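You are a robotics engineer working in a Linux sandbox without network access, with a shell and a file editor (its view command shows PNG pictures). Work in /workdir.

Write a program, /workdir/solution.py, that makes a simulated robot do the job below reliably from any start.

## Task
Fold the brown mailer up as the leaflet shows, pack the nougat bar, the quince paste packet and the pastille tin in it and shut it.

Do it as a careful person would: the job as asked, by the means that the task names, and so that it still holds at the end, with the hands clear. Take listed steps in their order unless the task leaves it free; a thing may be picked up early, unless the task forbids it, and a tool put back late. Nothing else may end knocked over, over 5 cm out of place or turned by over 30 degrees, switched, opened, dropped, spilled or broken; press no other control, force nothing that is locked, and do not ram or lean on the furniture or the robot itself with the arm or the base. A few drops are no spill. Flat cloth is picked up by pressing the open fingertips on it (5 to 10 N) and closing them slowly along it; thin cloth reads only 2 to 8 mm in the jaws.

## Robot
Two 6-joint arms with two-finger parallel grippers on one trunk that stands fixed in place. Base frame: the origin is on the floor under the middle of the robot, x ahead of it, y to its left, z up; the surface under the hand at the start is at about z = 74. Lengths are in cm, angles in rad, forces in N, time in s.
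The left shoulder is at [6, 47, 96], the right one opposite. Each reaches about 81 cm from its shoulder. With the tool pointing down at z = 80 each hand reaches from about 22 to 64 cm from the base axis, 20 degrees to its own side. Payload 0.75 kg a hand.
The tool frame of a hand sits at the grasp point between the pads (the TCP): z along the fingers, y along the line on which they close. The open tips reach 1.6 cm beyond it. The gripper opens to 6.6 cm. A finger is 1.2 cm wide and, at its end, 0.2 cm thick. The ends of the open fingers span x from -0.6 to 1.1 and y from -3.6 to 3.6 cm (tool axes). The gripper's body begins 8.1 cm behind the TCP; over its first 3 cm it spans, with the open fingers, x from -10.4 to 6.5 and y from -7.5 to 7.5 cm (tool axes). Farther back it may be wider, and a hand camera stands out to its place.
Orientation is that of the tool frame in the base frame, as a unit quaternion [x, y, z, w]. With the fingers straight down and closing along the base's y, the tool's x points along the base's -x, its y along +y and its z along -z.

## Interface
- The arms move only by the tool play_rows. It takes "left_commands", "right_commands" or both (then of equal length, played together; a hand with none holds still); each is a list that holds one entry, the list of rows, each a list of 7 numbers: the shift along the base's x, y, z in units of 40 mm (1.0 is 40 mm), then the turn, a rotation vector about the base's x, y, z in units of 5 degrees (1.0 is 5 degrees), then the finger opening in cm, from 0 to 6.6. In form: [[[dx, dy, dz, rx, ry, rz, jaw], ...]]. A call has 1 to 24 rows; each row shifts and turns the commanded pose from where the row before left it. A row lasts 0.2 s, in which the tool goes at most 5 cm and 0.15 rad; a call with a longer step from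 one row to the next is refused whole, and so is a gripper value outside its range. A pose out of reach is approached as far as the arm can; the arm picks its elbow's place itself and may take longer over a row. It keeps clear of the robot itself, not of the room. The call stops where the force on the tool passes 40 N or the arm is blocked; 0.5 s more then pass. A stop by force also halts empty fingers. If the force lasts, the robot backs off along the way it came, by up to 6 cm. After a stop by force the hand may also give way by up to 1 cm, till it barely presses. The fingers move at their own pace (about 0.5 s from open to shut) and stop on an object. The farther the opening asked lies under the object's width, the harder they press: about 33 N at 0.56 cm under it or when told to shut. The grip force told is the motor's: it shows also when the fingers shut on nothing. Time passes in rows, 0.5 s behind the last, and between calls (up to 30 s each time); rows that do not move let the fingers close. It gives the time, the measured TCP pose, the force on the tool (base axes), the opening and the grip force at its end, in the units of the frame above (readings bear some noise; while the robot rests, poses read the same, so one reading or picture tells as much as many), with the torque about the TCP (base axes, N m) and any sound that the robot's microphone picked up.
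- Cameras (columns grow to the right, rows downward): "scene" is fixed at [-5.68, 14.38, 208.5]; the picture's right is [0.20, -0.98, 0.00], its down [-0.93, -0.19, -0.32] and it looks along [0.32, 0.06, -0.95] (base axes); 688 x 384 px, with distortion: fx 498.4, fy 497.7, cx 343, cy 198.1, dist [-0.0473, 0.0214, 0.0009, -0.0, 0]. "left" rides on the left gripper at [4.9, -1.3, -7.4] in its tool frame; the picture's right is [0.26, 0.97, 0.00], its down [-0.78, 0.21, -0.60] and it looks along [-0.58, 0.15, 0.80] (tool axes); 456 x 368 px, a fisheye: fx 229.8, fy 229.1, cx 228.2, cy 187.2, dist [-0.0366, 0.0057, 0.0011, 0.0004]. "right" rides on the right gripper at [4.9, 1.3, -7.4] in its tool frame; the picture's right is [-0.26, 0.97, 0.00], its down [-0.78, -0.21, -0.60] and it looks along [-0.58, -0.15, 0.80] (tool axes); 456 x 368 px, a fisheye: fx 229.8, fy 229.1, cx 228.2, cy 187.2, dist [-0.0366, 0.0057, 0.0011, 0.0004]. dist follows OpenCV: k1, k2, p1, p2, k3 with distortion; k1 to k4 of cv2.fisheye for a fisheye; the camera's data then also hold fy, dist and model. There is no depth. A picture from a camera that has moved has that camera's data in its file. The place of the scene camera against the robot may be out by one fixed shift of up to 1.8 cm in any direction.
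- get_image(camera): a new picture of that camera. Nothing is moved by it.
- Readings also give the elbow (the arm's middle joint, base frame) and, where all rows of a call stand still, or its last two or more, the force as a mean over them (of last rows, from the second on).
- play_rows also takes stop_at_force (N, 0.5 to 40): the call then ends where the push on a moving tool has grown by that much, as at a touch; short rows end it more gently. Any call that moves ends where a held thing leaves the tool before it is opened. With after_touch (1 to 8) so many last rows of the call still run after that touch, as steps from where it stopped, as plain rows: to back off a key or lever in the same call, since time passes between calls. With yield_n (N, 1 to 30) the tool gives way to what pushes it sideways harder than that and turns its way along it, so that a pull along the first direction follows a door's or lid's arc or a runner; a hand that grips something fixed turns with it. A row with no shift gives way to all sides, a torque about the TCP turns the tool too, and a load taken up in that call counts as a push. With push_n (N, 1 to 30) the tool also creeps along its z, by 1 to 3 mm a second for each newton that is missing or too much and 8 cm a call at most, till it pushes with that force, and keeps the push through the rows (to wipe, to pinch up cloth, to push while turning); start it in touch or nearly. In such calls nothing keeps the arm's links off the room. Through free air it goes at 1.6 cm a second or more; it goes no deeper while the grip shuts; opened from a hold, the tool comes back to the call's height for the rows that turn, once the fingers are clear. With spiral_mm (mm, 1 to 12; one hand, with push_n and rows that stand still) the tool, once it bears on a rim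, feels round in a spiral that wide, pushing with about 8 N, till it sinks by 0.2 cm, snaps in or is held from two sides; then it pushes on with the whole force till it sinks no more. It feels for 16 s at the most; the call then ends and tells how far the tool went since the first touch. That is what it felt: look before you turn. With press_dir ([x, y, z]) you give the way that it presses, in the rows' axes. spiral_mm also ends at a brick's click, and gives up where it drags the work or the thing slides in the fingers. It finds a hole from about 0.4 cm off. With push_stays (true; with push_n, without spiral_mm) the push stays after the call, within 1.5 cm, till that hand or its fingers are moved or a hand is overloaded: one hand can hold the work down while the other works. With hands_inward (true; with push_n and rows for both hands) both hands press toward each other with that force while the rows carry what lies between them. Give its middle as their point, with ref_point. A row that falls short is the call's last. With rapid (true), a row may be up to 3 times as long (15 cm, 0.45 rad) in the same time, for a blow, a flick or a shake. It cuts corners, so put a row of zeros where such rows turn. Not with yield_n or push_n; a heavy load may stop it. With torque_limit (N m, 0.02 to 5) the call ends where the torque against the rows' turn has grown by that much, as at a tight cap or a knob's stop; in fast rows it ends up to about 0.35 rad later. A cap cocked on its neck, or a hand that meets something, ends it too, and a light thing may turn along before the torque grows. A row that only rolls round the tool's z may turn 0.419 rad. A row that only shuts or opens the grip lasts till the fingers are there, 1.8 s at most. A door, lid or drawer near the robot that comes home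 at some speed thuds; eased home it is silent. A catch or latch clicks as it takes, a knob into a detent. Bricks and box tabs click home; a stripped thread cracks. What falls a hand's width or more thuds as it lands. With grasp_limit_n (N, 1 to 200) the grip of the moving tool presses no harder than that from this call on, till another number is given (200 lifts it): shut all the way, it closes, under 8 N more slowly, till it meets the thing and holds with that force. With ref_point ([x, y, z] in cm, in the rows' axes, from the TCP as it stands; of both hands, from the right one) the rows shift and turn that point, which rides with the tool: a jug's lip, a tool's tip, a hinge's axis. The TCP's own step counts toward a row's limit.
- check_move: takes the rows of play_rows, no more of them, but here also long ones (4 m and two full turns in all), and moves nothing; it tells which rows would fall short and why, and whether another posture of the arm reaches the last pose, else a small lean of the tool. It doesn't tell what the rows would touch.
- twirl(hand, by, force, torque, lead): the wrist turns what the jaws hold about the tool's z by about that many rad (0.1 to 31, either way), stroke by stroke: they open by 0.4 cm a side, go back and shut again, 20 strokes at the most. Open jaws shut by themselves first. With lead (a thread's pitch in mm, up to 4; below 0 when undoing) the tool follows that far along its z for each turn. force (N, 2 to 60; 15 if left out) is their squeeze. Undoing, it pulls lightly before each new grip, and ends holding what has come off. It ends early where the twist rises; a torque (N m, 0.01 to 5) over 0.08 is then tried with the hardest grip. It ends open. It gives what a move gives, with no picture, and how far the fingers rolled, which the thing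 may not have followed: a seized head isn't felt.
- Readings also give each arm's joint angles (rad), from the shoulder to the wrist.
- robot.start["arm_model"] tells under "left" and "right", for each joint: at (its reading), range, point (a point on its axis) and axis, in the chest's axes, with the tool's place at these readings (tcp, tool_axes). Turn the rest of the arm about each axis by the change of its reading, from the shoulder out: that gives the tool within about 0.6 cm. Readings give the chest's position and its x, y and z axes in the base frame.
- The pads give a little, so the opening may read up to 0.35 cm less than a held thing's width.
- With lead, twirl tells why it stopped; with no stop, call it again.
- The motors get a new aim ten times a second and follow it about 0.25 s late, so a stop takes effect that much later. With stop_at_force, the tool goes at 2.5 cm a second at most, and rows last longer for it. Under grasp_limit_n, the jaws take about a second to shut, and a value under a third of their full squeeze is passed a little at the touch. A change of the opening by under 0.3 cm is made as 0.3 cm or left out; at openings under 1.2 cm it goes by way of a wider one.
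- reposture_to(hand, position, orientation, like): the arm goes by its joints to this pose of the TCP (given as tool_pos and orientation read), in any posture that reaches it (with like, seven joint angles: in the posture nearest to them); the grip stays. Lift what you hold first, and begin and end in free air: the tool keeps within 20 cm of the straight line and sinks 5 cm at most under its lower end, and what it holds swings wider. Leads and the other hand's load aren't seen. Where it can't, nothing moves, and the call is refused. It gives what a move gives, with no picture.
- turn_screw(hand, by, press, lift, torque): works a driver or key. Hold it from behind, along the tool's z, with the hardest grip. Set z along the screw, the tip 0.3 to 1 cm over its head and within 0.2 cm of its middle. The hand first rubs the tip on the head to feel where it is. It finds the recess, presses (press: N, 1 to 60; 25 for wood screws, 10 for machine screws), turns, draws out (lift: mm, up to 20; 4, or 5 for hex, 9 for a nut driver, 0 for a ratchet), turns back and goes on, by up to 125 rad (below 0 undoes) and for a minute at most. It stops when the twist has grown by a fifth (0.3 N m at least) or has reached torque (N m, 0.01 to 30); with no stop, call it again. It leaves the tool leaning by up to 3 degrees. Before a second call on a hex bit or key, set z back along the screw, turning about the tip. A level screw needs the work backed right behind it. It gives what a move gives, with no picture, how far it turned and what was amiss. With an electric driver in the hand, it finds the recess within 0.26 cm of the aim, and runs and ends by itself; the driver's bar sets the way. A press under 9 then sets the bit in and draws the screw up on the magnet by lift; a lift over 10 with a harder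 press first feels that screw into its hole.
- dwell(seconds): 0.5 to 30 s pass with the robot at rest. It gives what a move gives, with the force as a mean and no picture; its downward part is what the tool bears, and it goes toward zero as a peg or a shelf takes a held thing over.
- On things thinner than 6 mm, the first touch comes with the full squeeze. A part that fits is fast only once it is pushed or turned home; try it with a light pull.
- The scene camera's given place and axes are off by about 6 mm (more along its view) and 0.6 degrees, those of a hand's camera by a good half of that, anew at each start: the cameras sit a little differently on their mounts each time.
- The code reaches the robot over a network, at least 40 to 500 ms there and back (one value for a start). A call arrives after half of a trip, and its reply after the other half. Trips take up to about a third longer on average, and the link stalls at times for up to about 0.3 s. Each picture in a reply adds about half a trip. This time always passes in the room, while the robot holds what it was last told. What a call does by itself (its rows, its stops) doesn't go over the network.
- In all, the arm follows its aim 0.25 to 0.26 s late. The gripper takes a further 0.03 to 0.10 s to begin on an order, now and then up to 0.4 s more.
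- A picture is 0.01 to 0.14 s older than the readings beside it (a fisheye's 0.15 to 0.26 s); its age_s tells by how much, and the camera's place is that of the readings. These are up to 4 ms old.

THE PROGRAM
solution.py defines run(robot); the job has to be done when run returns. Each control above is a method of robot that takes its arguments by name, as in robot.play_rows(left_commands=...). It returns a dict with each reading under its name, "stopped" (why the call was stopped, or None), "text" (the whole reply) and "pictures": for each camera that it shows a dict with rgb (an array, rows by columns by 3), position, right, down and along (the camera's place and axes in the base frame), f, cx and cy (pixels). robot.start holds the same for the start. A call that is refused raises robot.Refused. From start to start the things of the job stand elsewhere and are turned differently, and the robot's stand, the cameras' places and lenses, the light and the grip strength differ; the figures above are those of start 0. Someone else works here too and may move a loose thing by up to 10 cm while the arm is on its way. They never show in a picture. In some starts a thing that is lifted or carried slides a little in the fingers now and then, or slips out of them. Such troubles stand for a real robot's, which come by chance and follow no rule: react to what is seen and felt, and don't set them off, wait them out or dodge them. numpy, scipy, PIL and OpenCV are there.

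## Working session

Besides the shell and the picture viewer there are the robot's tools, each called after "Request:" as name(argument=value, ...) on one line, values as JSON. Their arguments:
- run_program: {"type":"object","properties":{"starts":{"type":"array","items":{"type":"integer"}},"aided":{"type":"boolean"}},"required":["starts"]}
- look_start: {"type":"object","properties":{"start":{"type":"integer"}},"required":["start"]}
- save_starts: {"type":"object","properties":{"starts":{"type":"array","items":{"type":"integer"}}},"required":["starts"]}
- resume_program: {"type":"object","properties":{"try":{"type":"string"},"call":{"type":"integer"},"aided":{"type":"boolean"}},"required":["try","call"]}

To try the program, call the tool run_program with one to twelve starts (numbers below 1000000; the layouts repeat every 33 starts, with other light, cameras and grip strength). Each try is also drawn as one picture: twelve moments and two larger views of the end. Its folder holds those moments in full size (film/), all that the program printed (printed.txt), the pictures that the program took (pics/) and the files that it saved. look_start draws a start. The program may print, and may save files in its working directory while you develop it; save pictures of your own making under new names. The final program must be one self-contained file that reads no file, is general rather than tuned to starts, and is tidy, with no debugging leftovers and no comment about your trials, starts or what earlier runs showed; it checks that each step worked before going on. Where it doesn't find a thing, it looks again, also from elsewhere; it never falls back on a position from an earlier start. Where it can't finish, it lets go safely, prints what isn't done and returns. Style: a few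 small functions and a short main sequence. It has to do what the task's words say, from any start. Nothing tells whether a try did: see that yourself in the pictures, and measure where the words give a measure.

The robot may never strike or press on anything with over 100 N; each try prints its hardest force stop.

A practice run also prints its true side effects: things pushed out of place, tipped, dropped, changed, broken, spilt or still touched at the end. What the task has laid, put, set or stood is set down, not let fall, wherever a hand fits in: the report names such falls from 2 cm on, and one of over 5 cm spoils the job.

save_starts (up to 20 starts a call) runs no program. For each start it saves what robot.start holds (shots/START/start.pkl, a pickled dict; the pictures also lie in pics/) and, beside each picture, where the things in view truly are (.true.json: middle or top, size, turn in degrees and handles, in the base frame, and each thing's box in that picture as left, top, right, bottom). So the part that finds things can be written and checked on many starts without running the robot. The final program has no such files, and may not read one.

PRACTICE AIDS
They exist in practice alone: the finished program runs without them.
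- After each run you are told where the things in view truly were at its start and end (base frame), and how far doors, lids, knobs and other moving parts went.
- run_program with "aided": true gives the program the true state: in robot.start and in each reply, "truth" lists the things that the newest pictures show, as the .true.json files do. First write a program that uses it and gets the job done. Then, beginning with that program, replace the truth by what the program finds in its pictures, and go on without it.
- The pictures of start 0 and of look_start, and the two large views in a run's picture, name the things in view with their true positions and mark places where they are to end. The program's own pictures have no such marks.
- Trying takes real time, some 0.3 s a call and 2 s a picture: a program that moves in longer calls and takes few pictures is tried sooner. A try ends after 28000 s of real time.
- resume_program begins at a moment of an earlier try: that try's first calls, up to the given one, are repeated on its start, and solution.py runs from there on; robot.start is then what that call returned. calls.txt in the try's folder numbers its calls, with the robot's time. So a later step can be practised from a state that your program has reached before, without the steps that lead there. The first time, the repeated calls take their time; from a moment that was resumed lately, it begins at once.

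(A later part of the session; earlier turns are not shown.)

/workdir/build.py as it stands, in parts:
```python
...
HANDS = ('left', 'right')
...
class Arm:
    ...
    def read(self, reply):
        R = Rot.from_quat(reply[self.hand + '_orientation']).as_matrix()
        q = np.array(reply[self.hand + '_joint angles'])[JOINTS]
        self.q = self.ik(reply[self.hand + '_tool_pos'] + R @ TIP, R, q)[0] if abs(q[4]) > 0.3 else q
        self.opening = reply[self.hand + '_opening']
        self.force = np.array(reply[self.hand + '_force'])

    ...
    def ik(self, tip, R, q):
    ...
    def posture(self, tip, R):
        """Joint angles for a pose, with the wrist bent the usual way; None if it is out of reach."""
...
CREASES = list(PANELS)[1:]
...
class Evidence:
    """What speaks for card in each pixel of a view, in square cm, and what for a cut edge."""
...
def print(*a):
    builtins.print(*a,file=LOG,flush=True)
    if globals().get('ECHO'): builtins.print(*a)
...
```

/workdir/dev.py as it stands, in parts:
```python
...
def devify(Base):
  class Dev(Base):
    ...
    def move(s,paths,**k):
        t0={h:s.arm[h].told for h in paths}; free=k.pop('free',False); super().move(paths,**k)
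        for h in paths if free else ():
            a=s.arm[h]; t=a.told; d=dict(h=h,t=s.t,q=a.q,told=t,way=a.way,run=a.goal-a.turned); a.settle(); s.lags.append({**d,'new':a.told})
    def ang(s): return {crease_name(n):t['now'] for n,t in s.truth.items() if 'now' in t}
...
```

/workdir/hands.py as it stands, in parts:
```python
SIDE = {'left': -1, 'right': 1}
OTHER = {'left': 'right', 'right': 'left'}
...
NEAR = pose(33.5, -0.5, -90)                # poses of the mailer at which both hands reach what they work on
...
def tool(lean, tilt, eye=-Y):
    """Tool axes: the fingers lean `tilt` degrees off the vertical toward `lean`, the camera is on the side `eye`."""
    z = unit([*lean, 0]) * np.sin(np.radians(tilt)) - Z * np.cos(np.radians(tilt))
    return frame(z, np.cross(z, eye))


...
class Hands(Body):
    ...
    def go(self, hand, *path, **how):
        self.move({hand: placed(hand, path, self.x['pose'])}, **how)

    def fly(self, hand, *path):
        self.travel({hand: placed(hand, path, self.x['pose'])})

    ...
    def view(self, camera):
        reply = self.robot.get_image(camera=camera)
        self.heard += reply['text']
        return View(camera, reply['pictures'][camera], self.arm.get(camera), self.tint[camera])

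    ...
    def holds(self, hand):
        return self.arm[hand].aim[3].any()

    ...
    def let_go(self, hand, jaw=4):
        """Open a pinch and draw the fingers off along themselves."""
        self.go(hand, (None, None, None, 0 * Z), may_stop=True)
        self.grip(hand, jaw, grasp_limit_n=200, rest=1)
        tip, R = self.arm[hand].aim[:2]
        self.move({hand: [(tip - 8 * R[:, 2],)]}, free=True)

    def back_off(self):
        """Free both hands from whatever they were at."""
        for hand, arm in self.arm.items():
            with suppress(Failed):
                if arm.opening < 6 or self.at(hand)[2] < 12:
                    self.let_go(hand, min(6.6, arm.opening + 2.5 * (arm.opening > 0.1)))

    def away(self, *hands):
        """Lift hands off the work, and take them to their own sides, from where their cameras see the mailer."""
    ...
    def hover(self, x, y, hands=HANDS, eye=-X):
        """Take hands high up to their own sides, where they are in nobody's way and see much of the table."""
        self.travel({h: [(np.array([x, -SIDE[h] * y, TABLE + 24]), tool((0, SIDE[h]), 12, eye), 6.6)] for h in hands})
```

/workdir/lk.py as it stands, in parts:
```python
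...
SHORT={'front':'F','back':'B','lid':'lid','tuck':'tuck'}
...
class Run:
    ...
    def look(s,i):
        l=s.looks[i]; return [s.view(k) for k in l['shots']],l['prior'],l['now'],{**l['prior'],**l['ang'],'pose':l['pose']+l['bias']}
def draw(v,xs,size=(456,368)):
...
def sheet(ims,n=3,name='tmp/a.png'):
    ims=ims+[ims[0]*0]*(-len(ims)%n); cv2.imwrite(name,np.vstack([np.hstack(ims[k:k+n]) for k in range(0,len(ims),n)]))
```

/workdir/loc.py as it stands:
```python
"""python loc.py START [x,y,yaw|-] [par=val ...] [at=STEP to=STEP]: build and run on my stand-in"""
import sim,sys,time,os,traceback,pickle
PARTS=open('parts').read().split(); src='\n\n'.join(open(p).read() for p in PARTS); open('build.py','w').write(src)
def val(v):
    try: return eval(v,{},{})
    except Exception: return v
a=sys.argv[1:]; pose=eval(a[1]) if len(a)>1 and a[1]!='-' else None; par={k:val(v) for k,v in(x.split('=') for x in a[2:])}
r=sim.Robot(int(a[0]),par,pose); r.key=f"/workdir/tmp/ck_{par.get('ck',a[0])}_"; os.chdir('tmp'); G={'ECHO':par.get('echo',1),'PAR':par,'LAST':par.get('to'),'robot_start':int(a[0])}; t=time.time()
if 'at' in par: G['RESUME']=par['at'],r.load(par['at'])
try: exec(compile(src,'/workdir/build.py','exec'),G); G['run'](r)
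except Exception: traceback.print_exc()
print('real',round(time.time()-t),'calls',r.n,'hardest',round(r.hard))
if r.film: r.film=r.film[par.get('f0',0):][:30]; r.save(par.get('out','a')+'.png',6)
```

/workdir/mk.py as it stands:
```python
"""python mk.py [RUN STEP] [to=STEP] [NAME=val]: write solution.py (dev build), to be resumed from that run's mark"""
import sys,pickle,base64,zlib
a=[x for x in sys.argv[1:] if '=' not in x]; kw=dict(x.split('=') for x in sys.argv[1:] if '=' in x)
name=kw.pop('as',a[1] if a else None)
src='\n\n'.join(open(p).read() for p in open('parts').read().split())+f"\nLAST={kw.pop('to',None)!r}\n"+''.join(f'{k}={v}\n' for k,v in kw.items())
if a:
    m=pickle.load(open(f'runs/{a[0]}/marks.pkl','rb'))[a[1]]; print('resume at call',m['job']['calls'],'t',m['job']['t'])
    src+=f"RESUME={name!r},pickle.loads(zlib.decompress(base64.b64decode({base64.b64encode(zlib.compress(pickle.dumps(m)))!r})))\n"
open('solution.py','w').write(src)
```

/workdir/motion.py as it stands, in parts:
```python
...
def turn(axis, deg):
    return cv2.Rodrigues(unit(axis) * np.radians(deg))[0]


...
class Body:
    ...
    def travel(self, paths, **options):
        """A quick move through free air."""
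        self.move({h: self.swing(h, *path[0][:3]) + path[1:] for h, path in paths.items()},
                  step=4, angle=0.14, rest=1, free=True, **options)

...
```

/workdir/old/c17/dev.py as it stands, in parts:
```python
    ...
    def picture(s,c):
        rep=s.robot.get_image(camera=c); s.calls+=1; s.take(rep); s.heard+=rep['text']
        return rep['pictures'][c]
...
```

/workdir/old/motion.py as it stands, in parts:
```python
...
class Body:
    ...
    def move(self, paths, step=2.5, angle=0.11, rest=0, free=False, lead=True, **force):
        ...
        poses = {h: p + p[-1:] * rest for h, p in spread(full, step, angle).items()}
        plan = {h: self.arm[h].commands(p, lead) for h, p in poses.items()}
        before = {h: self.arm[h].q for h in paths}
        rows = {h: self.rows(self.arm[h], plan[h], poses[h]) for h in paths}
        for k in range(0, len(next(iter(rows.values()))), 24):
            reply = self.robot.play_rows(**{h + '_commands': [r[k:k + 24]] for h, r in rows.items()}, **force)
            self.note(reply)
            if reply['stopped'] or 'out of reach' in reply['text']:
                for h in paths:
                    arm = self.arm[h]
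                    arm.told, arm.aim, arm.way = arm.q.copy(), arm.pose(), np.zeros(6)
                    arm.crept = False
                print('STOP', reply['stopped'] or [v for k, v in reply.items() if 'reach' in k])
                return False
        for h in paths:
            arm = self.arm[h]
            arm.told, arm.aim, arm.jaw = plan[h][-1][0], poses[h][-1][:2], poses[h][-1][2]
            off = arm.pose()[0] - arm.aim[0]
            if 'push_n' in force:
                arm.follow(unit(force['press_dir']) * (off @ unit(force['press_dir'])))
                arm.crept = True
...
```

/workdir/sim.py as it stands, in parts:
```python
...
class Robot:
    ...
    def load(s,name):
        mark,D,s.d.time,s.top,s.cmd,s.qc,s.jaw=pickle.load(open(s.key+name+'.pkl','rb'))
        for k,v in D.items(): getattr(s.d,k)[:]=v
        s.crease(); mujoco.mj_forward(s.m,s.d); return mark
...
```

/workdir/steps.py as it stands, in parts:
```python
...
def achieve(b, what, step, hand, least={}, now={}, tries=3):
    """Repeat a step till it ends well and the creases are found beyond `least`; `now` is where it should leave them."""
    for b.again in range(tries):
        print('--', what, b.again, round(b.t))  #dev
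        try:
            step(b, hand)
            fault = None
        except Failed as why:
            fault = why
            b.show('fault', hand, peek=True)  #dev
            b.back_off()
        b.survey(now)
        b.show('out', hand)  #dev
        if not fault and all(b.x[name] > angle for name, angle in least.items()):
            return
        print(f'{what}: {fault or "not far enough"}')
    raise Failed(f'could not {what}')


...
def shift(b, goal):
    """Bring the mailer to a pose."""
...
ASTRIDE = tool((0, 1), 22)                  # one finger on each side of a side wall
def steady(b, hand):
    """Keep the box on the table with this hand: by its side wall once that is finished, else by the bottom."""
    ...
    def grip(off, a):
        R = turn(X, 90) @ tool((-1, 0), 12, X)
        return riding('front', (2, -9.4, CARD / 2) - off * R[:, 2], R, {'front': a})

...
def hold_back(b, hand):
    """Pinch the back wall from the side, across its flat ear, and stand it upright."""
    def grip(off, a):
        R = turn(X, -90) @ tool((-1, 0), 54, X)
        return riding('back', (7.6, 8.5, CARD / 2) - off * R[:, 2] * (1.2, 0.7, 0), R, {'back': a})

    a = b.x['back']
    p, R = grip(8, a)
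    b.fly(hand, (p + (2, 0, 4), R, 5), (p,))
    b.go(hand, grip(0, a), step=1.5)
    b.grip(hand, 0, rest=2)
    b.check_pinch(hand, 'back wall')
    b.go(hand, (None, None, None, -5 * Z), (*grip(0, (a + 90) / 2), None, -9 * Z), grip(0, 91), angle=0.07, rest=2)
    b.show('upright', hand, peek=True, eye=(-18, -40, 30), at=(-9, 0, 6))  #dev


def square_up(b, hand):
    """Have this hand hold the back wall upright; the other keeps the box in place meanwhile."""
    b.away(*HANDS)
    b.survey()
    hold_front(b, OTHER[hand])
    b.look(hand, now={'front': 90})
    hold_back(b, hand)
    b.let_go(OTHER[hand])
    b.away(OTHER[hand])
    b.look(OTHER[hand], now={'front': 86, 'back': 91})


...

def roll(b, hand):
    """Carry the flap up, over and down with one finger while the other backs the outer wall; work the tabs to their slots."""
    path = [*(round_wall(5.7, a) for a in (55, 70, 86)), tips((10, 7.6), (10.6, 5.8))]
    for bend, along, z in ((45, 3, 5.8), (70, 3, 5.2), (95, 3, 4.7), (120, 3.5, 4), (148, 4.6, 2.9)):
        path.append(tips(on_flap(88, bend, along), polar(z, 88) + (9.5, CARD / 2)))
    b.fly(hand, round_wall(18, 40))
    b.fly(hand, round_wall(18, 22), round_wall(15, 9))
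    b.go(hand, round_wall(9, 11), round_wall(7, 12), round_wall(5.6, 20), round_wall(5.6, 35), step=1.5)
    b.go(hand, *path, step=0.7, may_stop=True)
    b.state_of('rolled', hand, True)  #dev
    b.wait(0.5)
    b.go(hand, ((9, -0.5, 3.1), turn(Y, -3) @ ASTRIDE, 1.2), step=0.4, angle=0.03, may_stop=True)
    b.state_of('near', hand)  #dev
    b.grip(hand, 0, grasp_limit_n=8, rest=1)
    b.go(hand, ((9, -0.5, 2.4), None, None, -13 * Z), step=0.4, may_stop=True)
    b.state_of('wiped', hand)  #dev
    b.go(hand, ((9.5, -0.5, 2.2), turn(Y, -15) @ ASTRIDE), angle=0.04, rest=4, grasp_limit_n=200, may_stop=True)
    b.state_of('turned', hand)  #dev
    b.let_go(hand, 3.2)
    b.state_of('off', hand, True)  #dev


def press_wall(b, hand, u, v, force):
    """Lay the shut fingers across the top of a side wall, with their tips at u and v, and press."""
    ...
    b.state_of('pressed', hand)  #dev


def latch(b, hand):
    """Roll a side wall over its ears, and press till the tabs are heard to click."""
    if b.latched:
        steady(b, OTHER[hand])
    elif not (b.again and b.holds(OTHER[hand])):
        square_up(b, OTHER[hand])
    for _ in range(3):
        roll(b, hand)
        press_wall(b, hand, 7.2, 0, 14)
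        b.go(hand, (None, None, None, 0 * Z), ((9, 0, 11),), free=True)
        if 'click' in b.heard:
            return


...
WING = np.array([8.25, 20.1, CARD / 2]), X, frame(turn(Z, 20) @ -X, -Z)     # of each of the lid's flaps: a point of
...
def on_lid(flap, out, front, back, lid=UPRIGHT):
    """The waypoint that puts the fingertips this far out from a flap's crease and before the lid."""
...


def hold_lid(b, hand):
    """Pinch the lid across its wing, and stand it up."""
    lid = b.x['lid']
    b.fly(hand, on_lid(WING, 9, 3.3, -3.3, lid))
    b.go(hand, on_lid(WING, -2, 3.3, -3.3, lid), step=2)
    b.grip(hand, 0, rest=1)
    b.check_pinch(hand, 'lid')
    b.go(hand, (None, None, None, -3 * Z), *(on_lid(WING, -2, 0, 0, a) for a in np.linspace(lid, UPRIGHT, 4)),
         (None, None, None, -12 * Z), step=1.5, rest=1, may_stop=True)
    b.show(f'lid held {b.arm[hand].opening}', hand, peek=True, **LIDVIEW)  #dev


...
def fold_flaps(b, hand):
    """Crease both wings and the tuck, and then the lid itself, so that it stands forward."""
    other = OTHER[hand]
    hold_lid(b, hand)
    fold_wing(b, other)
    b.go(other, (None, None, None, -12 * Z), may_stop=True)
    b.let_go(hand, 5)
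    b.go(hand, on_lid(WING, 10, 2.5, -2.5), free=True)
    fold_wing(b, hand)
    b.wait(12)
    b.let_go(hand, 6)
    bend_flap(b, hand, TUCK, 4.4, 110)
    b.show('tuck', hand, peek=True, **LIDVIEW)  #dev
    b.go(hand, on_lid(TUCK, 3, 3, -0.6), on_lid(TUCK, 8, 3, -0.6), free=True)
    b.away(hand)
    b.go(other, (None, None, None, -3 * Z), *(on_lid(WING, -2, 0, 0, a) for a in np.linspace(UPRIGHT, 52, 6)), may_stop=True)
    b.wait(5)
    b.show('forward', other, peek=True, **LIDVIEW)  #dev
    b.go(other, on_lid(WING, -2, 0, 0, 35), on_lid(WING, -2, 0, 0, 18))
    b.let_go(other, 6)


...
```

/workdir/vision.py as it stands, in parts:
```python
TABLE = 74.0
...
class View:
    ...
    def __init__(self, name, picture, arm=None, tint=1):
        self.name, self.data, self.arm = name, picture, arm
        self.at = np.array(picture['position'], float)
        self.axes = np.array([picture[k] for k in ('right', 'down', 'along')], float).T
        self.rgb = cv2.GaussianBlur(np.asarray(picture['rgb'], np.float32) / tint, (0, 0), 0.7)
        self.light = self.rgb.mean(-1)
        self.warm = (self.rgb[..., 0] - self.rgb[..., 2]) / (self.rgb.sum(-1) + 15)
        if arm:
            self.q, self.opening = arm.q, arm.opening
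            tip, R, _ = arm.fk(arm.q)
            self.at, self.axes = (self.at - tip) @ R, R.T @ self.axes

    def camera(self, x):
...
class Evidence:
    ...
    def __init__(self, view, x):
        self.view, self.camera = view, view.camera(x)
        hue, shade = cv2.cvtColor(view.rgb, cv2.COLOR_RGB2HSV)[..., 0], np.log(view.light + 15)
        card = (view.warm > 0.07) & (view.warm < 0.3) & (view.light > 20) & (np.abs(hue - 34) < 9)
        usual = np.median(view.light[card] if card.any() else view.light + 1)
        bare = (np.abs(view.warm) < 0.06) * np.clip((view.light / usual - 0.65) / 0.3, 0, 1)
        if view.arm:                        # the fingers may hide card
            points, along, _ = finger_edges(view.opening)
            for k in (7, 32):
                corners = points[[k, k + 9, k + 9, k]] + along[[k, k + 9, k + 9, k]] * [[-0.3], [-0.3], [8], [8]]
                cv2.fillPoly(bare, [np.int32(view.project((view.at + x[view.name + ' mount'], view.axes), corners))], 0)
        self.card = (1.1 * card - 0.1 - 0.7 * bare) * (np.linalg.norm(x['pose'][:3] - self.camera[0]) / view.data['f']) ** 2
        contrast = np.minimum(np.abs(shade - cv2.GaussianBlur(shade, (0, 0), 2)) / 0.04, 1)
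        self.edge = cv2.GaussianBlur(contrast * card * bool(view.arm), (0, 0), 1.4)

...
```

```bash
cd /workdir; cat lk.py; cat ev.py es.py; grep -h MISLOOK runs/043_start*/log.txt | grep -E "lid=|w=" | sed 's/MISLOOK \[[^]]*\]//' | tr -s ' ' | tr '\n' ';' | cut -c1-3000
```

```text
"""helpers to replay the looks of real runs"""
import pickle,sys,time,glob,numpy as np
for p in ('motion.py','vision.py','hands.py'): exec(open(p).read())
np.set_printoptions(precision=1,suppress=True,linewidth=220)
SHORT={'front':'F','back':'B','lid':'lid','tuck':'tuck'}
for s_,S_ in (('left','L'),('right','R')):
    for a_,b_ in (('outer','o'),('top','t'),('inner','i'),('front ear','fe'),('back ear','be'),('wing','w')): SHORT[s_+' '+a_]=S_+b_
class Run:
    def __init__(s,name):
        s.name=name; D=pickle.load(open(f'runs/{name}/views.pkl','rb')); s.shots=D['shots']; s.looks=D['looks']; s.arm={h:Arm(D['model'],h) for h in HANDS}
        s.tint={}
        for c in ('scene',*HANDS): s.tint[c]=grey({'rgb':cv2.imdecode(next(x for x in s.shots if x['cam']==c)['pic']['rgb'],1)})
    def view(s,k):
        x=s.shots[k]; a=s.arm.get(x['cam'])
        if a: a.q,a.opening=x['q'],x['opening']
        return View(x['cam'],{**x['pic'],'rgb':cv2.imdecode(x['pic']['rgb'],1)},a,s.tint[x['cam']])
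    def look(s,i):
        l=s.looks[i]; return [s.view(k) for k in l['shots']],l['prior'],l['now'],{**l['prior'],**l['ang'],'pose':l['pose']+l['bias']}
def draw(v,xs,size=(456,368)):
    im=(255*np.clip(v.rgb/255.,0,1)[:,:,::-1]**.7).astype(np.uint8).copy(); k=1; o=np.zeros(2)
    if v.name=='scene':
        c=v.camera(xs[0]); m=xs[0]['pose'][:3]+(0,0,4); p=v.project(c,m); r=int(v.data['f']*30/np.linalg.norm(m-c[0])); k=456/(2*r)
        im=cv2.resize(cv2.getRectSubPix(im,(2*r,int(1.6*r)),tuple(map(float,p))),(456,368),interpolation=cv2.INTER_CUBIC); o=p-(r,int(1.6*r)/2)
    for x,col in zip(xs,((0,255,0),(0,0,255),(255,0,0))):
        if x.get('hide'): continue
        for n,(R,t) in fold(x).items():
            P=np.c_[PANELS[n][1],np.full(len(PANELS[n][1]),CARD/2)]; P=np.vstack([np.linspace(a,b,6) for a,b in zip(P,np.roll(P,-1,0))])
            cv2.polylines(im,[np.int32(np.clip((v.project(v.camera(x),P@R.T+t)-o)*k,-2000,2000)*16)],True,col,1,cv2.LINE_AA,4)
    return im
def sheet(ims,n=3,name='tmp/a.png'):
    ims=ims+[ims[0]*0]*(-len(ims)%n); cv2.imwrite(name,np.vstack([np.hstack(ims[k:k+n]) for k in range(0,len(ims),n)]))
"""python ev.py PART NPARTS [PATTERN]: run locate through the recorded looks, each from the creases that the last one gave"""
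exec(open('lk.py').read())
out=[]; part,n=map(int,sys.argv[1:3]); pat=sys.argv[3] if len(sys.argv)>3 else '04[12]_*'
for name in sorted(p.split('/')[1] for p in glob.glob(f'runs/{pat}/views.pkl'))[part::n]:
    r=Run(name); mine={}
    for i,l in enumerate(r.looks):
        V,prior,now,T=r.look(i)
        if name<'043':
            now={k:a for k,a in now.items() if a>22 or a<0 or k=='lid' or a==5}
            for h in HANDS:
                if prior[h+' top']>60 and mine[h+' top']<45:
                    S={'front': 89, 'back': 89, f'{h} front ear':87,f'{h} back ear':87,h+' outer':90,h+' top':93,h+' inner':86}; now=S
            prior={**prior,**mine}
        t=time.time(); z,sup=locate(V,prior,now,(0,)); mine={k:z[k] for k in CREASES}
        if any('top' in k for k in now): mine.update(now)
        if name<'043': mine.update({k:T[k] for k in CREASES if abs(mine[k])<22 and 8<T[k]<22})
        out.append(dict(run=name,i=i,prior=prior,now=now,T=T,y=z,z=z,sup=sup,dt=time.time()-t,loose=[k for k in CREASES if z[k]!=prior[k]],tilt=r.shots[l['shots'][0]]['truth']['brown mailer']['tilt'],cams=''.join(v.name[0] for v in V),fresh=r.shots[l['shots'][0]]['fresh']))
pickle.dump(out,open(f'tmp/ev{part}.pkl','wb'))
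exec(open('lk.py').read())
A=[a for k in (0,1) for a in pickle.load(open(f'tmp/ev{k}.pkl','rb'))]; A.sort(key=lambda a:(a['run'],a['i']))
print(len(A),'time',np.mean([a['dt'] for a in A]).round(2)); lim=float(sys.argv[1]) if len(sys.argv)>1 else 6
for w in 'yz':
    P=np.abs([(a[w]['pose']-a['T']['pose'])[[0,1,3]] for a in A]); print(w,'pose med',np.median(P,0).round(2).tolist(),'95%',np.percentile(P,95,axis=0).round(2).tolist())
    print(w,' '.join(f"{SHORT[k]}:{np.median(e):.1f}/{np.percentile(np.abs(e),95):.0f}" for k in CREASES if len(e:=[a[w][k]-a['T'][k] for a in A if k in a['now']])))
n=0
for a in A:
    d=(a['z']['pose']-a['T']['pose'])[[0,1,3]]; bad={SHORT[k]:f"{a['prior'][k]:.0f}>{a['T'][k]:.0f}:{a['y'][k]:.0f},{a['z'][k]:.0f}"+'?'*(k not in a['fresh']) for k in a['loose'] if abs(a['z'][k]-a['T'][k])>lim}
    if bad or (np.abs(d)>(.6,.6,2.5)).any():
        n+=1
        if n<60: print(a['run'][2:].replace('_start','.'),a['i'],a['cams'],a['sup'],d,f"t{a['tilt']:.0f}"*(a['tilt']>2),' '.join(f'{k}={v}' for k,v in bad.items()))
print(n,'bad')
 Rw=44/2; Rw=43/2; Lw=0/12; Rbe=127/88 B=100/92 Rt=61/42 Ri=26/69 lid=-41/-28 Rfe=125/90; Rbe=130/88 B=100/92 Rt=66/42 Ri=26/69 lid=-41/-28 Rfe=125/90; Rbe=135/88 B=100/92 Rt=66/40 Ri=26/69 lid=-41/-29 Rfe=133/90; Rfe=84/91 Lw=0/12; Rfe=84/91 Rt=2/39 Ri=86/70 lid=-39/-30; Rt=4/40 Ri=86/70 lid=-36/-30; Lw=2/18; Rw=110/104; lid=84/91; Lw=3/18; Lw=7/18; Rw=110/104; Lw=0/20; Rw=15/2; lid=-37/-30 Lw=0/13; Rbe=112/90 Rt=93/85 B=97/91 Ri=86/95 Rfe=107/90 lid=-40/-29; lid=-65/-42; lid=-64/-42; Rw=63/2 lid=-77/-40 tuck=-11/0; Rw=58/2 lid=-77/-40 tuck=-11/0; Rw=42/2 lid=-63/-40 Lw=15/4 tuck=-17/0; Rfe=85/92 lid=-37/-30 Lw=0/12; lid=-38/-44; Lw=5/16; Lw=0/12; Lw=0/11; Lw=0/14;
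```

```bash
cd /workdir; python - <<'E'
exec(open('lk.py').read())
ims=[]
r=Run('043_start58')
i=[k for k,l in enumerate(r.looks) if l['post']['lid']<-60][0]
V,prior,now,T=r.look(i); post=r.looks[i]['post']
print(i,{SHORT[k]:round(prior[k]) for k in CREASES},now)
ims+=[draw(v,[T,post]) for v in V]
r=Run('043_start16')
i=[k for k,l in enumerate(r.looks) if l['post']['right wing']>40][0]
V,prior,now,T=r.look(i); post=r.looks[i]['post']
print(i,{SHORT[k]:round(prior[k]) for k in CREASES},now)
ims+=[draw(v,[T,post]) for v in V]
sheet(ims)
E
```

```text
32 {'F': 89, 'B': 89, 'lid': -40, 'tuck': 0, 'Ro': 90, 'Lo': 90, 'Rt': 93, 'Lt': 93, 'Ri': 86, 'Li': 86, 'Rfe': 87, 'Lfe': 87, 'Rbe': 87, 'Lbe': 87, 'Rw': 15, 'Lw': 0} {}
16 {'F': 78, 'B': 0, 'lid': 0, 'tuck': 0, 'Ro': 0, 'Lo': 0, 'Rt': 0, 'Lt': 0, 'Ri': 18, 'Li': 18, 'Rfe': -13, 'Lfe': -14, 'Rbe': 0, 'Lbe': 0, 'Rw': 14, 'Lw': 0} {'front': 81, 'back': 72, 'lid': -44, 'right wing': 5}
```

View /workdir/tmp/a.png

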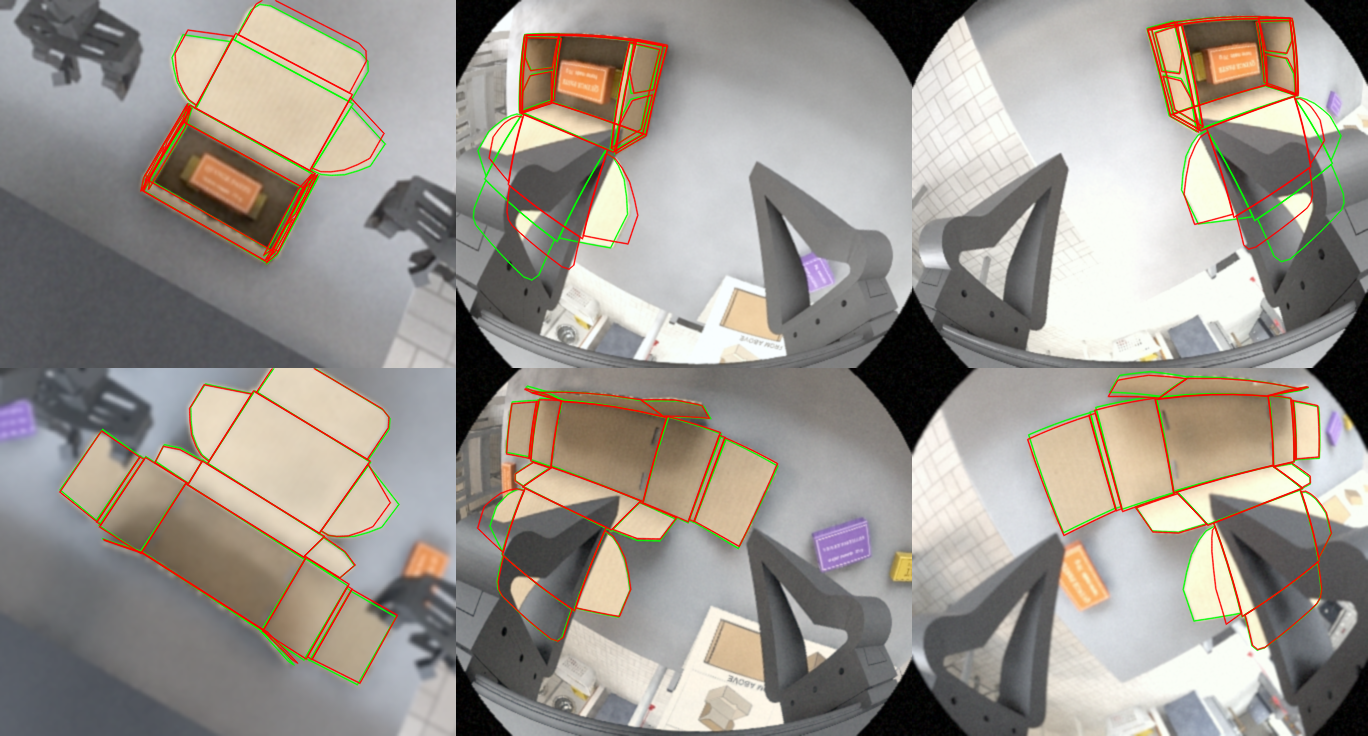

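```bash
cd /workdir; python - <<'E'
exec(open('lk.py').read())
ims=[]
for name,i,pts in (('043_start58',32,[(1,160,205),(1,110,125),(2,290,190),(2,380,105),(2,400,280)]),('043_start16',16,[(2,300,210),(1,150,205),(2,150,80)])):
    r=Run(name); V,prior,now,T=r.look(i)
    for k,u,v in pts: print(name,k,V[k].data['rgb'][v,u],V[k].rgb[v,u].round(),V[k].warm[v,u].round(2),cv2.cvtColor(V[k].rgb,cv2.COLOR_RGB2HSV)[v,u,0].round(),r.tint[V[k].name])
    for v in V:
        e=Evidence(v,prior); c=e.card/np.abs(e.card).max(); im=np.dstack([np.clip(-c,0,1),np.clip(c,0,1),np.clip(-c,0,1)*0])*200+v.light[...,None]*.2
        ims.append(cv2.resize(np.uint8(im),(456,368)))
sheet(ims)
E
```

```text
043_start58 1 [255 251 202] [247. 250. 204.] 0.06 63.0 [1. 1. 1.]
043_start58 1 [253 216 169] [246. 217. 172.] 0.11 36.0 [1. 1. 1.]
043_start58 2 [255 255 229] [250. 254. 221.] 0.04 67.0 [1. 1. 1.]
043_start58 2 [252 253 232] [249. 254. 225.] 0.03 70.0 [1. 1. 1.]
043_start58 2 [47 43 45] [46. 43. 43.] 0.02 7.0 [1. 1. 1.]
043_start16 2 [255 241 202] [249. 241. 194.] 0.08 51.0 [1. 1. 1.]
043_start16 1 [211 201 173] [229. 201. 156.] 0.12 37.0 [0.9 1.  1.1]
043_start16 2 [214 181 145] [210. 180. 139.] 0.13 35.0 [1. 1. 1.]
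```

View /workdir/tmp/a.png

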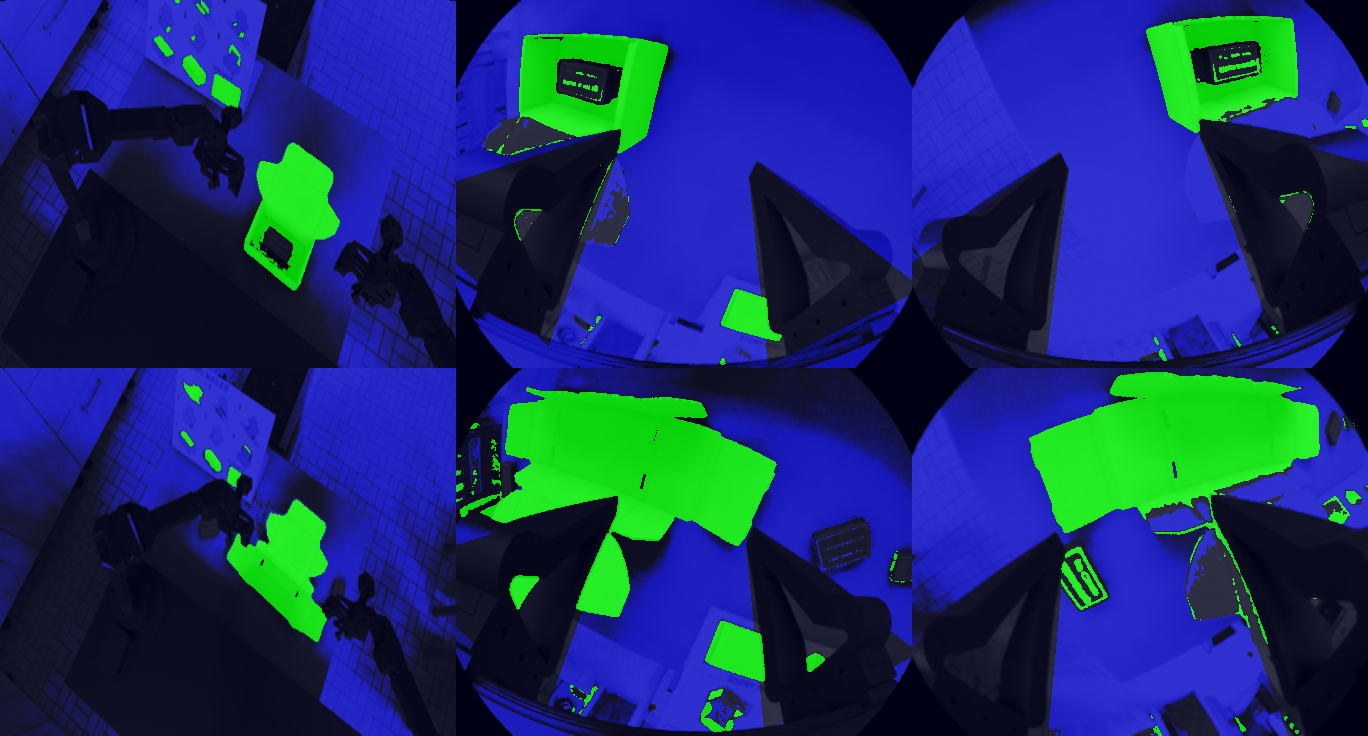

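```bash
cd /workdir; python - <<'E'
exec(open('lk.py').read())
r=Run('043_start62'); M=pickle.load(open('runs/043_start62/marks.pkl','rb'))
for h in HANDS:
    a=r.arm[h]; a.zero=M['pack']['arm'][h]['zero']; print(np.degrees(a.zero),np.degrees(a.range).round().tolist())
    s=[x for x in r.shots if x['cam']==h][-1]; print('q',np.degrees(s['q']))
    for eye in (X,-X,Y,-Y):
        q=a.posture(np.array([34,-SIDE[h]*36,98.]),tool((0,SIDE[h]),12,eye)); print(h,eye,None if q is None else np.degrees(q))
    print(np.degrees(a.ik(np.array([34,-SIDE[h]*36,98.]),tool((0,SIDE[h]),12,X),s['q'])[0]))
E
grep -n "hover" steps.py hands.py old/c17/*.py
```

```text
[ 0.8 -0.3  0.3 -1.8 -0.2  3.5] [[-175.0, 175.0], [-104.0, 70.0], [2.0, 178.0], [-175.0, 175.0], [-105.0, 126.0], [-175.0, 175.0]]
q [ 35.4   6.9 113.3  27.3  51.5  17.7]
left [1. 0. 0.] None
left [-1. -0. -0.] [ 12.9 -11.  115.6  12.2  73.1   9.5]
left [0. 1. 0.] [ 13.9 -11.6 116.   12.1  73.1 -79.5]
left [-0. -1. -0.] [ 12.3 -11.9 116.6  12.3  73.   98.9]
[  13.3  -12.5  117.    12.2   73.  -170.1]
[-0.2 -0.6  0.7  1.1 -1.2  1.6] [[-175.0, 175.0], [-104.0, 70.0], [2.0, 178.0], [-175.0, 175.0], [-105.0, 126.0], [-175.0, 175.0]]
q [ 36.7   5.9 117.8  23.3  48.3  19.7]
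right [1. 0. 0.] [  13.3  -12.5  117.1   12.2   73.  -170.1]
right [-1. -0. -0.] [ 12.9 -11.  115.6  12.2  73.1   9.6]
right [0. 1. 0.] [ 12.3 -11.9 116.6  12.3  73.   98.9]
right [-0. -1. -0.] [ 13.9 -11.6 116.   12.1  73.1 -79.4]
[  13.3  -12.5  117.1   12.2   73.  -170.1]
steps.py:44:            b.hover(*spot)
steps.py:70:        b.hover(34, 36, [OTHER[hand]], X)
steps.py:124:    b.hover(34, 36, [OTHER[hand]], X)
hands.py:97:            self.hover(36, 26)
hands.py:168:    def hover(self, x, y, hands=HANDS, eye=-X):
```

```bash
cd /workdir; ls runs/043_start16 runs/043_start16/film; tail -8 runs/043_start16/calls.txt | cut -c1-260; python - <<'E'
import cv2,glob,numpy as np
f=sorted(glob.glob('runs/043_start16/film/*'))[-1:]+sorted(glob.glob('runs/043_start33/film/*'))[-1:]
print(f); ims=[cv2.imread(x) for x in f]; print(ims[0].shape)
cv2.imwrite('tmp/a.png',np.hstack([cv2.resize(i,None,fx=700/i.shape[1],fy=700/i.shape[1]) for i in ims]))
E
```

```text
runs/043_start16:
calls.txt
film
film.png
log.txt
marks.pkl
pics
printed.txt
solution.py
views.pkl

runs/043_start16/film:
00_0s.png
01_74s.png
02_168s.png
03_314s.png
04_398s.png
05_479s.png
06_597s.png
07_671s.png
08_738s.png
09_820s.png
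10_896s.png
11_929s.png
466 919.7 s play_rows
467 922.5 s play_rows
468 922.7 s get_image
469 923.2 s get_image
470 924.2 s get_image
471 925.6 s play_rows
472 927.0 s play_rows
473 928.6 s play_rows
['runs/043_start16/film/11_929s.png', 'runs/043_start33/film/11_856s.png']
(400, 640, 3)
```

View /workdir/tmp/a.png

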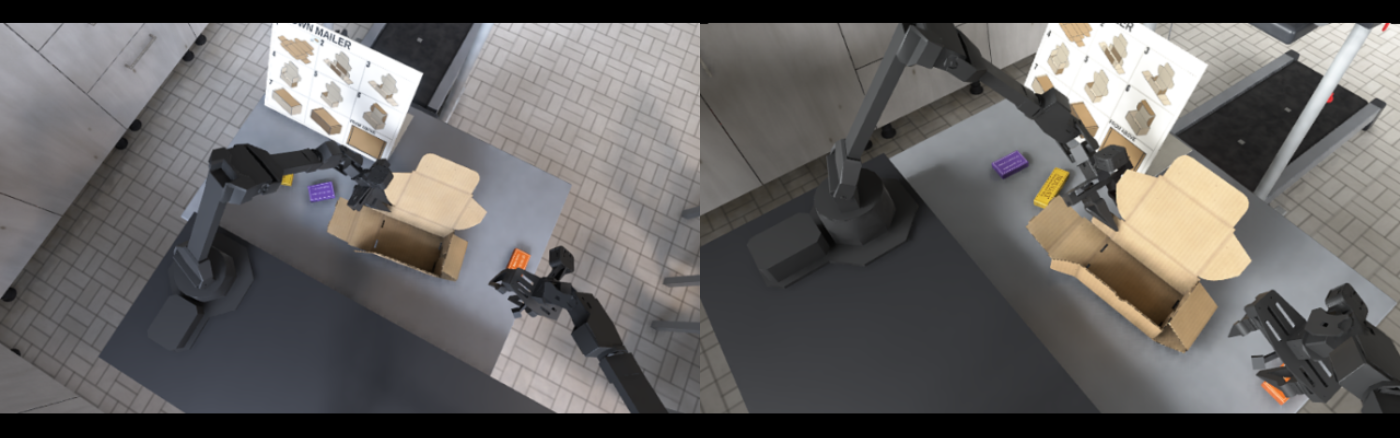

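```bash
cd /workdir; mkdir -p old/c18; cp motion.py vision.py hands.py steps.py dev.py exp.py old/c18/; python - <<'E'
def sub(f,a,b,n=1):
    s=open(f).read(); assert s.count(a)==n,(f,a,s.count(a)); open(f,'w').write(s.replace(a,b))
sub('vision.py',"""        self.light = self.rgb.mean(-1)
        self.warm = (self.rgb[..., 0] - self.rgb[..., 2]) / (self.rgb.sum(-1) + 15)
""","""        self.light = self.rgb.mean(-1)
        red, _, blue = np.moveaxis(np.asarray(picture['rgb']), -1, 0)
        self.glare = red > 245              # card that is overexposed gets its colour back
        washed = self.glare & (blue < 240) & (self.rgb[..., 2] > 165) & (self.rgb[..., 0] - self.rgb[..., 2] > 20)
        self.rgb[washed] = self.light[washed, None] * (1.19, 1.02, 0.79)
        self.warm = (self.rgb[..., 0] - self.rgb[..., 2]) / (self.rgb.sum(-1) + 15)
""")
sub('vision.py',"bare = (np.abs(view.warm) < 0.06) * np.clip(","bare = ((np.abs(view.warm) < 0.06) & ~view.glare) * np.clip(")
sub('hands.py',"""    def hover(self, x, y, hands=HANDS, eye=-X):""","""    def hover(self, x, y, hands=HANDS, eye=(-1, 0, 0)):""")
sub('hands.py',"""        self.travel({h: [(np.array([x, -SIDE[h] * y, TABLE + 24]), tool((0, SIDE[h]), 12, eye), 6.6)] for h in hands})
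""","""        flip = {h: np.array([1, -SIDE[h], 1]) for h in hands}
        self.travel({h: [(flip[h] * (x, y, TABLE + 24), tool((0, SIDE[h]), 12, flip[h] * eye), 6.6)] for h in hands})

    def make_way(self, hand):
        \"\"\"Take the other hand aside, so that this one has the table to itself.\"\"\"
        self.hover(34, 36, [OTHER[hand]], (1, 0.4, 0))
""")
sub('steps.py',"b.hover(34, 36, [OTHER[hand]], X)","b.make_way(hand)",2)
sub('hands.py',"""                    self.let_go(hand, min(6.6, arm.opening + 2.5 * (arm.opening > 0.1)))""","""                    self.let_go(hand, 0 if arm.opening <= 0.1 else 5.5 if arm.opening < 0.7 else min(6.6, arm.opening + 2.5))""")
sub('steps.py',"grip(0, 91), angle=0.07, rest=2)","grip(0, 88.5), angle=0.07, rest=2)")
sub('steps.py',"now={'front': 86, 'back': 91}","now={'front': 88, 'back': 89}")
sub('steps.py',"def roll(b, hand):","def roll(b, hand, height):")
sub('steps.py',"""    b.go(hand, ((9, -0.5, 3.1), turn(Y, -3) @ ASTRIDE, 1.2), step=0.4, angle=0.03, may_stop=True)""","""    b.go(hand, ((9, -0.5, height), turn(Y, -3) @ ASTRIDE, 1.2), step=0.4, angle=0.03, may_stop=True)""")
sub('steps.py',"""    b.go(hand, ((9, -0.5, 2.4), None, None, -13 * Z), step=0.4, may_stop=True)""","""    b.go(hand, ((9, -0.5, min(height, 2.4)), None, None, -13 * Z), step=0.4, may_stop=True)""")
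sub('steps.py',"""    if b.latched:
        steady(b, OTHER[hand])
    elif not (b.again and b.holds(OTHER[hand])):
        square_up(b, OTHER[hand])
    for _ in range(3):
        roll(b, hand)
        press_wall(b, hand, 7.2, 0, 14)
        b.go(hand, (None, None, None, 0 * Z), ((9, 0, 11),), free=True)
        if 'click' in b.heard:
            return
""","""    (steady if b.latched else square_up)(b, OTHER[hand])
    for height in (3.1, 3.1, 2, 3.1):
        roll(b, hand, height)
        press_wall(b, hand, 7.2, 0, 14)
        b.go(hand, (None, None, None, 0 * Z), ((9, 0, 11),), free=True)
        if 'click' in b.heard:
            return
    b.back_off()
""")
sub('steps.py',"    lid = b.x['lid']\n    b.fly(hand, on_lid(WING, 9","    lid = max(b.x['lid'], -44)\n    b.fly(hand, on_lid(WING, 9")
sub('steps.py',"    other = OTHER[hand]\n    hold_lid(b, hand)","    other = OTHER[hand]\n    shift(b, NEAR)\n    hold_lid(b, hand)")
sub('steps.py',"""            b.back_off()
            print(f'{why}. Not done""","""            b.back_off()
            with suppress(Failed):
                b.away(*HANDS)
            print(f'{why}. Not done""")
sub('dev.py',"""        for h in paths if free else ():
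            a=s.arm[h]; t=a.told""","""        for h in paths:
            a=s.arm[h]; m=np.minimum(a.goal-a.range[:,0],a.range[:,1]-a.goal); key=(h,int(m.argmin()),getattr(s,'tag','')[:6])
            if m.min()<.15 and key not in s.__dict__.setdefault('tight',set()): s.tight.add(key); print('  TIGHT',*key,np.degrees(m.min()).round(1))
        for h in paths if free else ():
            a=s.arm[h]; t=a.told""")
E
(N=150 ./l.sh 26 - ck=t > tmp/l26.txt 2>&1 &) ; python ev.py 0 1 '043_start[15][684]' ; cp tmp/ev0.pkl tmp/ev1.pkl; python es.py 8 | uniq | head -40
```

```text
204 time 0.44
y pose med [0.03, 0.09, 0.26] 95% [0.11, 0.24, 0.87]
y F:-0.2/1 B:1.4/8 lid:-2.6/14 tuck:-1.0/15 Ro:-0.9/2 Lo:-0.8/2 Rt:24.1/38 Lt:-0.3/1 Ri:-8.3/44 Li:1.3/3 Rfe:2.8/44 Lfe:0.5/17 Rbe:16.9/51 Lbe:-2.9/6 Rw:3.0/16 Lw:5.4/9
z pose med [0.03, 0.09, 0.26] 95% [0.11, 0.24, 0.87]
z F:-0.2/1 B:1.4/8 lid:-2.6/14 tuck:-1.0/15 Ro:-0.9/2 Lo:-0.8/2 Rt:24.1/38 Lt:-0.3/1 Ri:-8.3/44 Li:1.3/3 Rfe:2.8/44 Lfe:0.5/17 Rbe:16.9/51 Lbe:-2.9/6 Rw:3.0/16 Lw:5.4/9
3.16 17 sr 708 [ 0.1 -0.1  0.5]  lid=-42>-41:-51,-51
3.16 23 sr 711 [-0.  -0.4  0.1]  Rt=0>42:80,80 Ri=24>68:25,25
3.16 24 sr 684 [-0.  -0.3  0.7]  Rt=53>42:64,64 Ri=25>69:25,25 Rfe=126>90:129,129? Rbe=127>88:127,127?
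3.16 25 sr 715 [ 0.1 -0.   0.4]  Rt=61>42:67,67 Ri=26>69:26,26 Rfe=125>90:125,125? Rbe=127>88:127,127?
3.16 26 sr 687 [0.1 0.  0.1]  lid=-41>-29:-42,-42 Rt=66>40:68,68 Ri=26>69:26,26 Rfe=125>90:135,135? Rbe=130>88:139,139?
3.54 24 sr 1027 [0.  0.1 0.1]  Rfe=89>90:107,107? Rbe=95>90:106,106?
3.54 29 sl 1068 [ 0.1  0.2 -0.3]  Lfe=83>90:107,107?
3.58 22 sr 883 [-0.   0.1  0.1]  lid=-42>-30:-44,-44
3.58 23 sr 829 [-0.1  0.1  0.2]  lid=-37>-29:-39,-39 Rt=0>85:93,93 Ri=24>95:86,86? Rfe=85>90:112,112? Rbe=91>90:112,112?
3.58 33 slr 1502 [-0.   0.1  0.6]  lid=-65>-42:-52,-52
3.58 34 slr 1515 [ 0.  -0.1  0.6]  tuck=0>0:14,14 Rw=15>2:12,12
3.58 35 slr 1498 [ 0.1 -0.   0.3]  lid=-77>-40:-54,-54? tuck=-11>0:-13,-13? Rw=63>2:18,18 Lw=-2>4:12,12
3.58 36 slr 1504 [ 0.  -0.  -0.1]  lid=-77>-40:-52,-52 tuck=-11>0:-15,-15? Rw=58>2:16,16
26 bad
```

```bash
cd /workdir; sleep 170; grep -E "TIGHT|FAILED|DONE|!!|Trace|Error|^--|==|time" tmp/l26.txt | cut -c1-150 | tr '\n' ';'
```

```text
(no output)
```

```bash
cd /workdir; sleep 60; cat l.sh; grep -E "TIGHT|FAILED|DONE|!!|Trace|Error|^--|==|time" tmp/l26.txt log.txt -h | cut -c1-150 | tr '\n' ';'
```

```text
#!/bin/bash
python loc.py "$@" | cut -c1-150 | grep -v "^drag\|look\|^down\|^in " | awk '/!!/{k=$4" "$5" "$6" "$7" "$8; if(s[k]++)next}1' | head -${N:-45}
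time 88.29999999999997;
```

```bash
cd /workdir; cat tmp/l26.txt | head; ps aux | grep loc.py | head -3; cat loc.py | head -40
```

```text
agent    17406  0.0  0.0   4320  2664 ?        S    05:50   0:00 grep loc.py
"""python loc.py START [x,y,yaw|-] [par=val ...] [at=STEP to=STEP]: build and run on my stand-in"""
import sim,sys,time,os,traceback,pickle
PARTS=open('parts').read().split(); src='\n\n'.join(open(p).read() for p in PARTS); open('build.py','w').write(src)
def val(v):
    try: return eval(v,{},{})
    except Exception: return v
a=sys.argv[1:]; pose=eval(a[1]) if len(a)>1 and a[1]!='-' else None; par={k:val(v) for k,v in(x.split('=') for x in a[2:])}
r=sim.Robot(int(a[0]),par,pose); r.key=f"/workdir/tmp/ck_{par.get('ck',a[0])}_"; os.chdir('tmp'); G={'ECHO':par.get('echo',1),'PAR':par,'LAST':par.get('to'),'robot_start':int(a[0])}; t=time.time()
if 'at' in par: G['RESUME']=par['at'],r.load(par['at'])
try: exec(compile(src,'/workdir/build.py','exec'),G); G['run'](r)
except Exception: traceback.print_exc()
print('real',round(time.time()-t),'calls',r.n,'hardest',round(r.hard))
if r.film: r.film=r.film[par.get('f0',0):][:30]; r.save(par.get('out','a')+'.png',6)
```

```bash
cd /workdir; python mk.py 043_start16 right to=right
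```

```text
resume at call 183 t 342.2
```

Request:
resume_program(try="043_start16", call=183, aided=true)

```text
start 16: the program ran to its end; ended at 506 s after 82 calls; force stops 0; side effects: none; picture: runs/044_start16/film.png
truly, at the start (base frame, cm): brown mailer middle [26.8, 9.8, 74.1], turned -114.0 degrees; nougat bar middle [38.2, 50.1, 74.8], turned -70.0 degrees; brown mailer inside top [27.2, 9.6, 74.3], turned -114.0 degrees; quince paste packet middle [44.3, -15.2, 74.8], turned 159.0 degrees; pastille tin middle [40.8, 35.6, 74.8], turned 130.0 degrees; brown mailer right back ear middle [30.1, -4.3, 74.1], turned to 0.0 degrees (shut 90.0, open 0.0); brown mailer right outer wall middle [21.7, -1.7, 74.1], turned to -0.0 degrees (shut 90.0, open 0.0); brown mailer back wall middle [35.0, 6.1, 74.1], turned to -0.0 degrees (shut 90.0, open 0.0); brown mailer right wall top middle [20.2, -5.0, 74.1], turned to 0.0 degrees (shut 90.0, open 0.0); brown mailer right lid wing middle [38.6, -7.1, 74.1], turned to 0.0 degrees (shut 90.0, open 0.0); brown mailer right inner wall middle [18.8, -8.2, 74.1], turned to 0.0 degrees (shut 90.0, open 0.0); brown mailer lid middle [42.9, 2.6, 74.1], turned to -0.0 degrees (shut 90.0, open 0.0); brown mailer right front ear middle [14.1, 2.9, 74.1], turned to -0.0 degrees (shut 90.0, open 0.0); brown mailer left inner wall middle [34.9, 27.8, 74.1], turned to 0.0 degrees (shut 90.0, open 0.0); brown mailer front wall middle [18.7, 13.4, 74.1], turned to 0.0 degrees (shut 90.0, open 0.0); brown mailer left wall top middle [33.4, 24.5, 74.1], turned to 0.0 degrees (shut 90.0, open 0.0)
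truly, at the end (base frame, cm): brown mailer middle [38.3, 1.1, 74.2], turned -92.0 degrees; nougat bar middle [38.2, 50.1, 74.8], turned -70.0 degrees; brown mailer inside top [38.7, 1.0, 74.3], turned -92.0 degrees; quince paste packet middle [48.3, -22.3, 74.8], turned -179.0 degrees; pastille tin middle [40.8, 35.6, 74.8], turned 130.0 degrees; brown mailer right wall top middle [38.1, -8.0, 80.6], turned to 93.2 degrees (shut 90.0, open 0.0); brown mailer right lid wing middle [47.2, -9.8, 84.9], turned to 2.3 degrees (shut 90.0, open 0.0); brown mailer left lid wing middle [47.7, 11.4, 85.0], turned to 3.5 degrees (shut 90.0, open 0.0); brown mailer left inner wall middle [38.9, 20.6, 75.2], turned to 18.6 degrees (shut 90.0, open 0.0); brown mailer right outer wall middle [38.0, -8.3, 77.4], turned to 89.6 degrees (shut 90.0, open 0.0); brown mailer left front ear middle [32.2, 12.7, 77.2], turned to -15.0 degrees (shut 90.0, open 0.0); brown mailer left back ear middle [44.3, 12.4, 77.3], turned to -1.1 degrees (shut 90.0, open 0.0); brown mailer right front ear middle [34.8, -7.9, 77.3], turned to 89.5 degrees (shut 90.0, open 0.0); brown mailer right inner wall middle [38.1, -7.6, 77.4], turned to 86.1 degrees (shut 90.0, open 0.0); brown mailer left wall top middle [38.8, 17.2, 74.2], turned to 0.1 degrees (shut 90.0, open 0.0); brown mailer right back ear middle [41.2, -8.0, 77.3], turned to 89.5 degrees (shut 90.0, open 0.0)
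truly, parts that move: brown mailer right back ear turns from 90 (shut) to 0 (open) degrees: 0 at the start, -3.5 to 159 on the way, 89.5 at the end; brown mailer right outer wall turns from 90 (shut) to 0 (open) degrees: -0 at the start, -0 to 91.5 on the way, 89.6 at the end; brown mailer back wall turns from 90 (shut) to 0 (open) degrees: -0 at the start, -0 to 136.4 on the way, 89.6 at the end; brown mailer right wall top turns from 90 (shut) to 0 (open) degrees: 0 at the start, -0.1 to 98.2 on the way, 93.2 at the end; brown mailer right lid wing turns from 90 (shut) to 0 (open) degrees: 0 at the start, -3.6 to 41.9 on the way, 2.3 at the end; brown mailer right inner wall turns from 90 (shut) to 0 (open) degrees: 0 at the start, 0 to 99.9 on the way, 86.1 at the end; brown mailer lid turns from 90 (shut) to 0 (open) degrees: -0 at the start, -81.8 to 0.9 on the way, -39.8 at the end; brown mailer right front ear turns from 90 (shut) to 0 (open) degrees: -0 at the start, -31.8 to 172 on the way, 89.5 at the end
```

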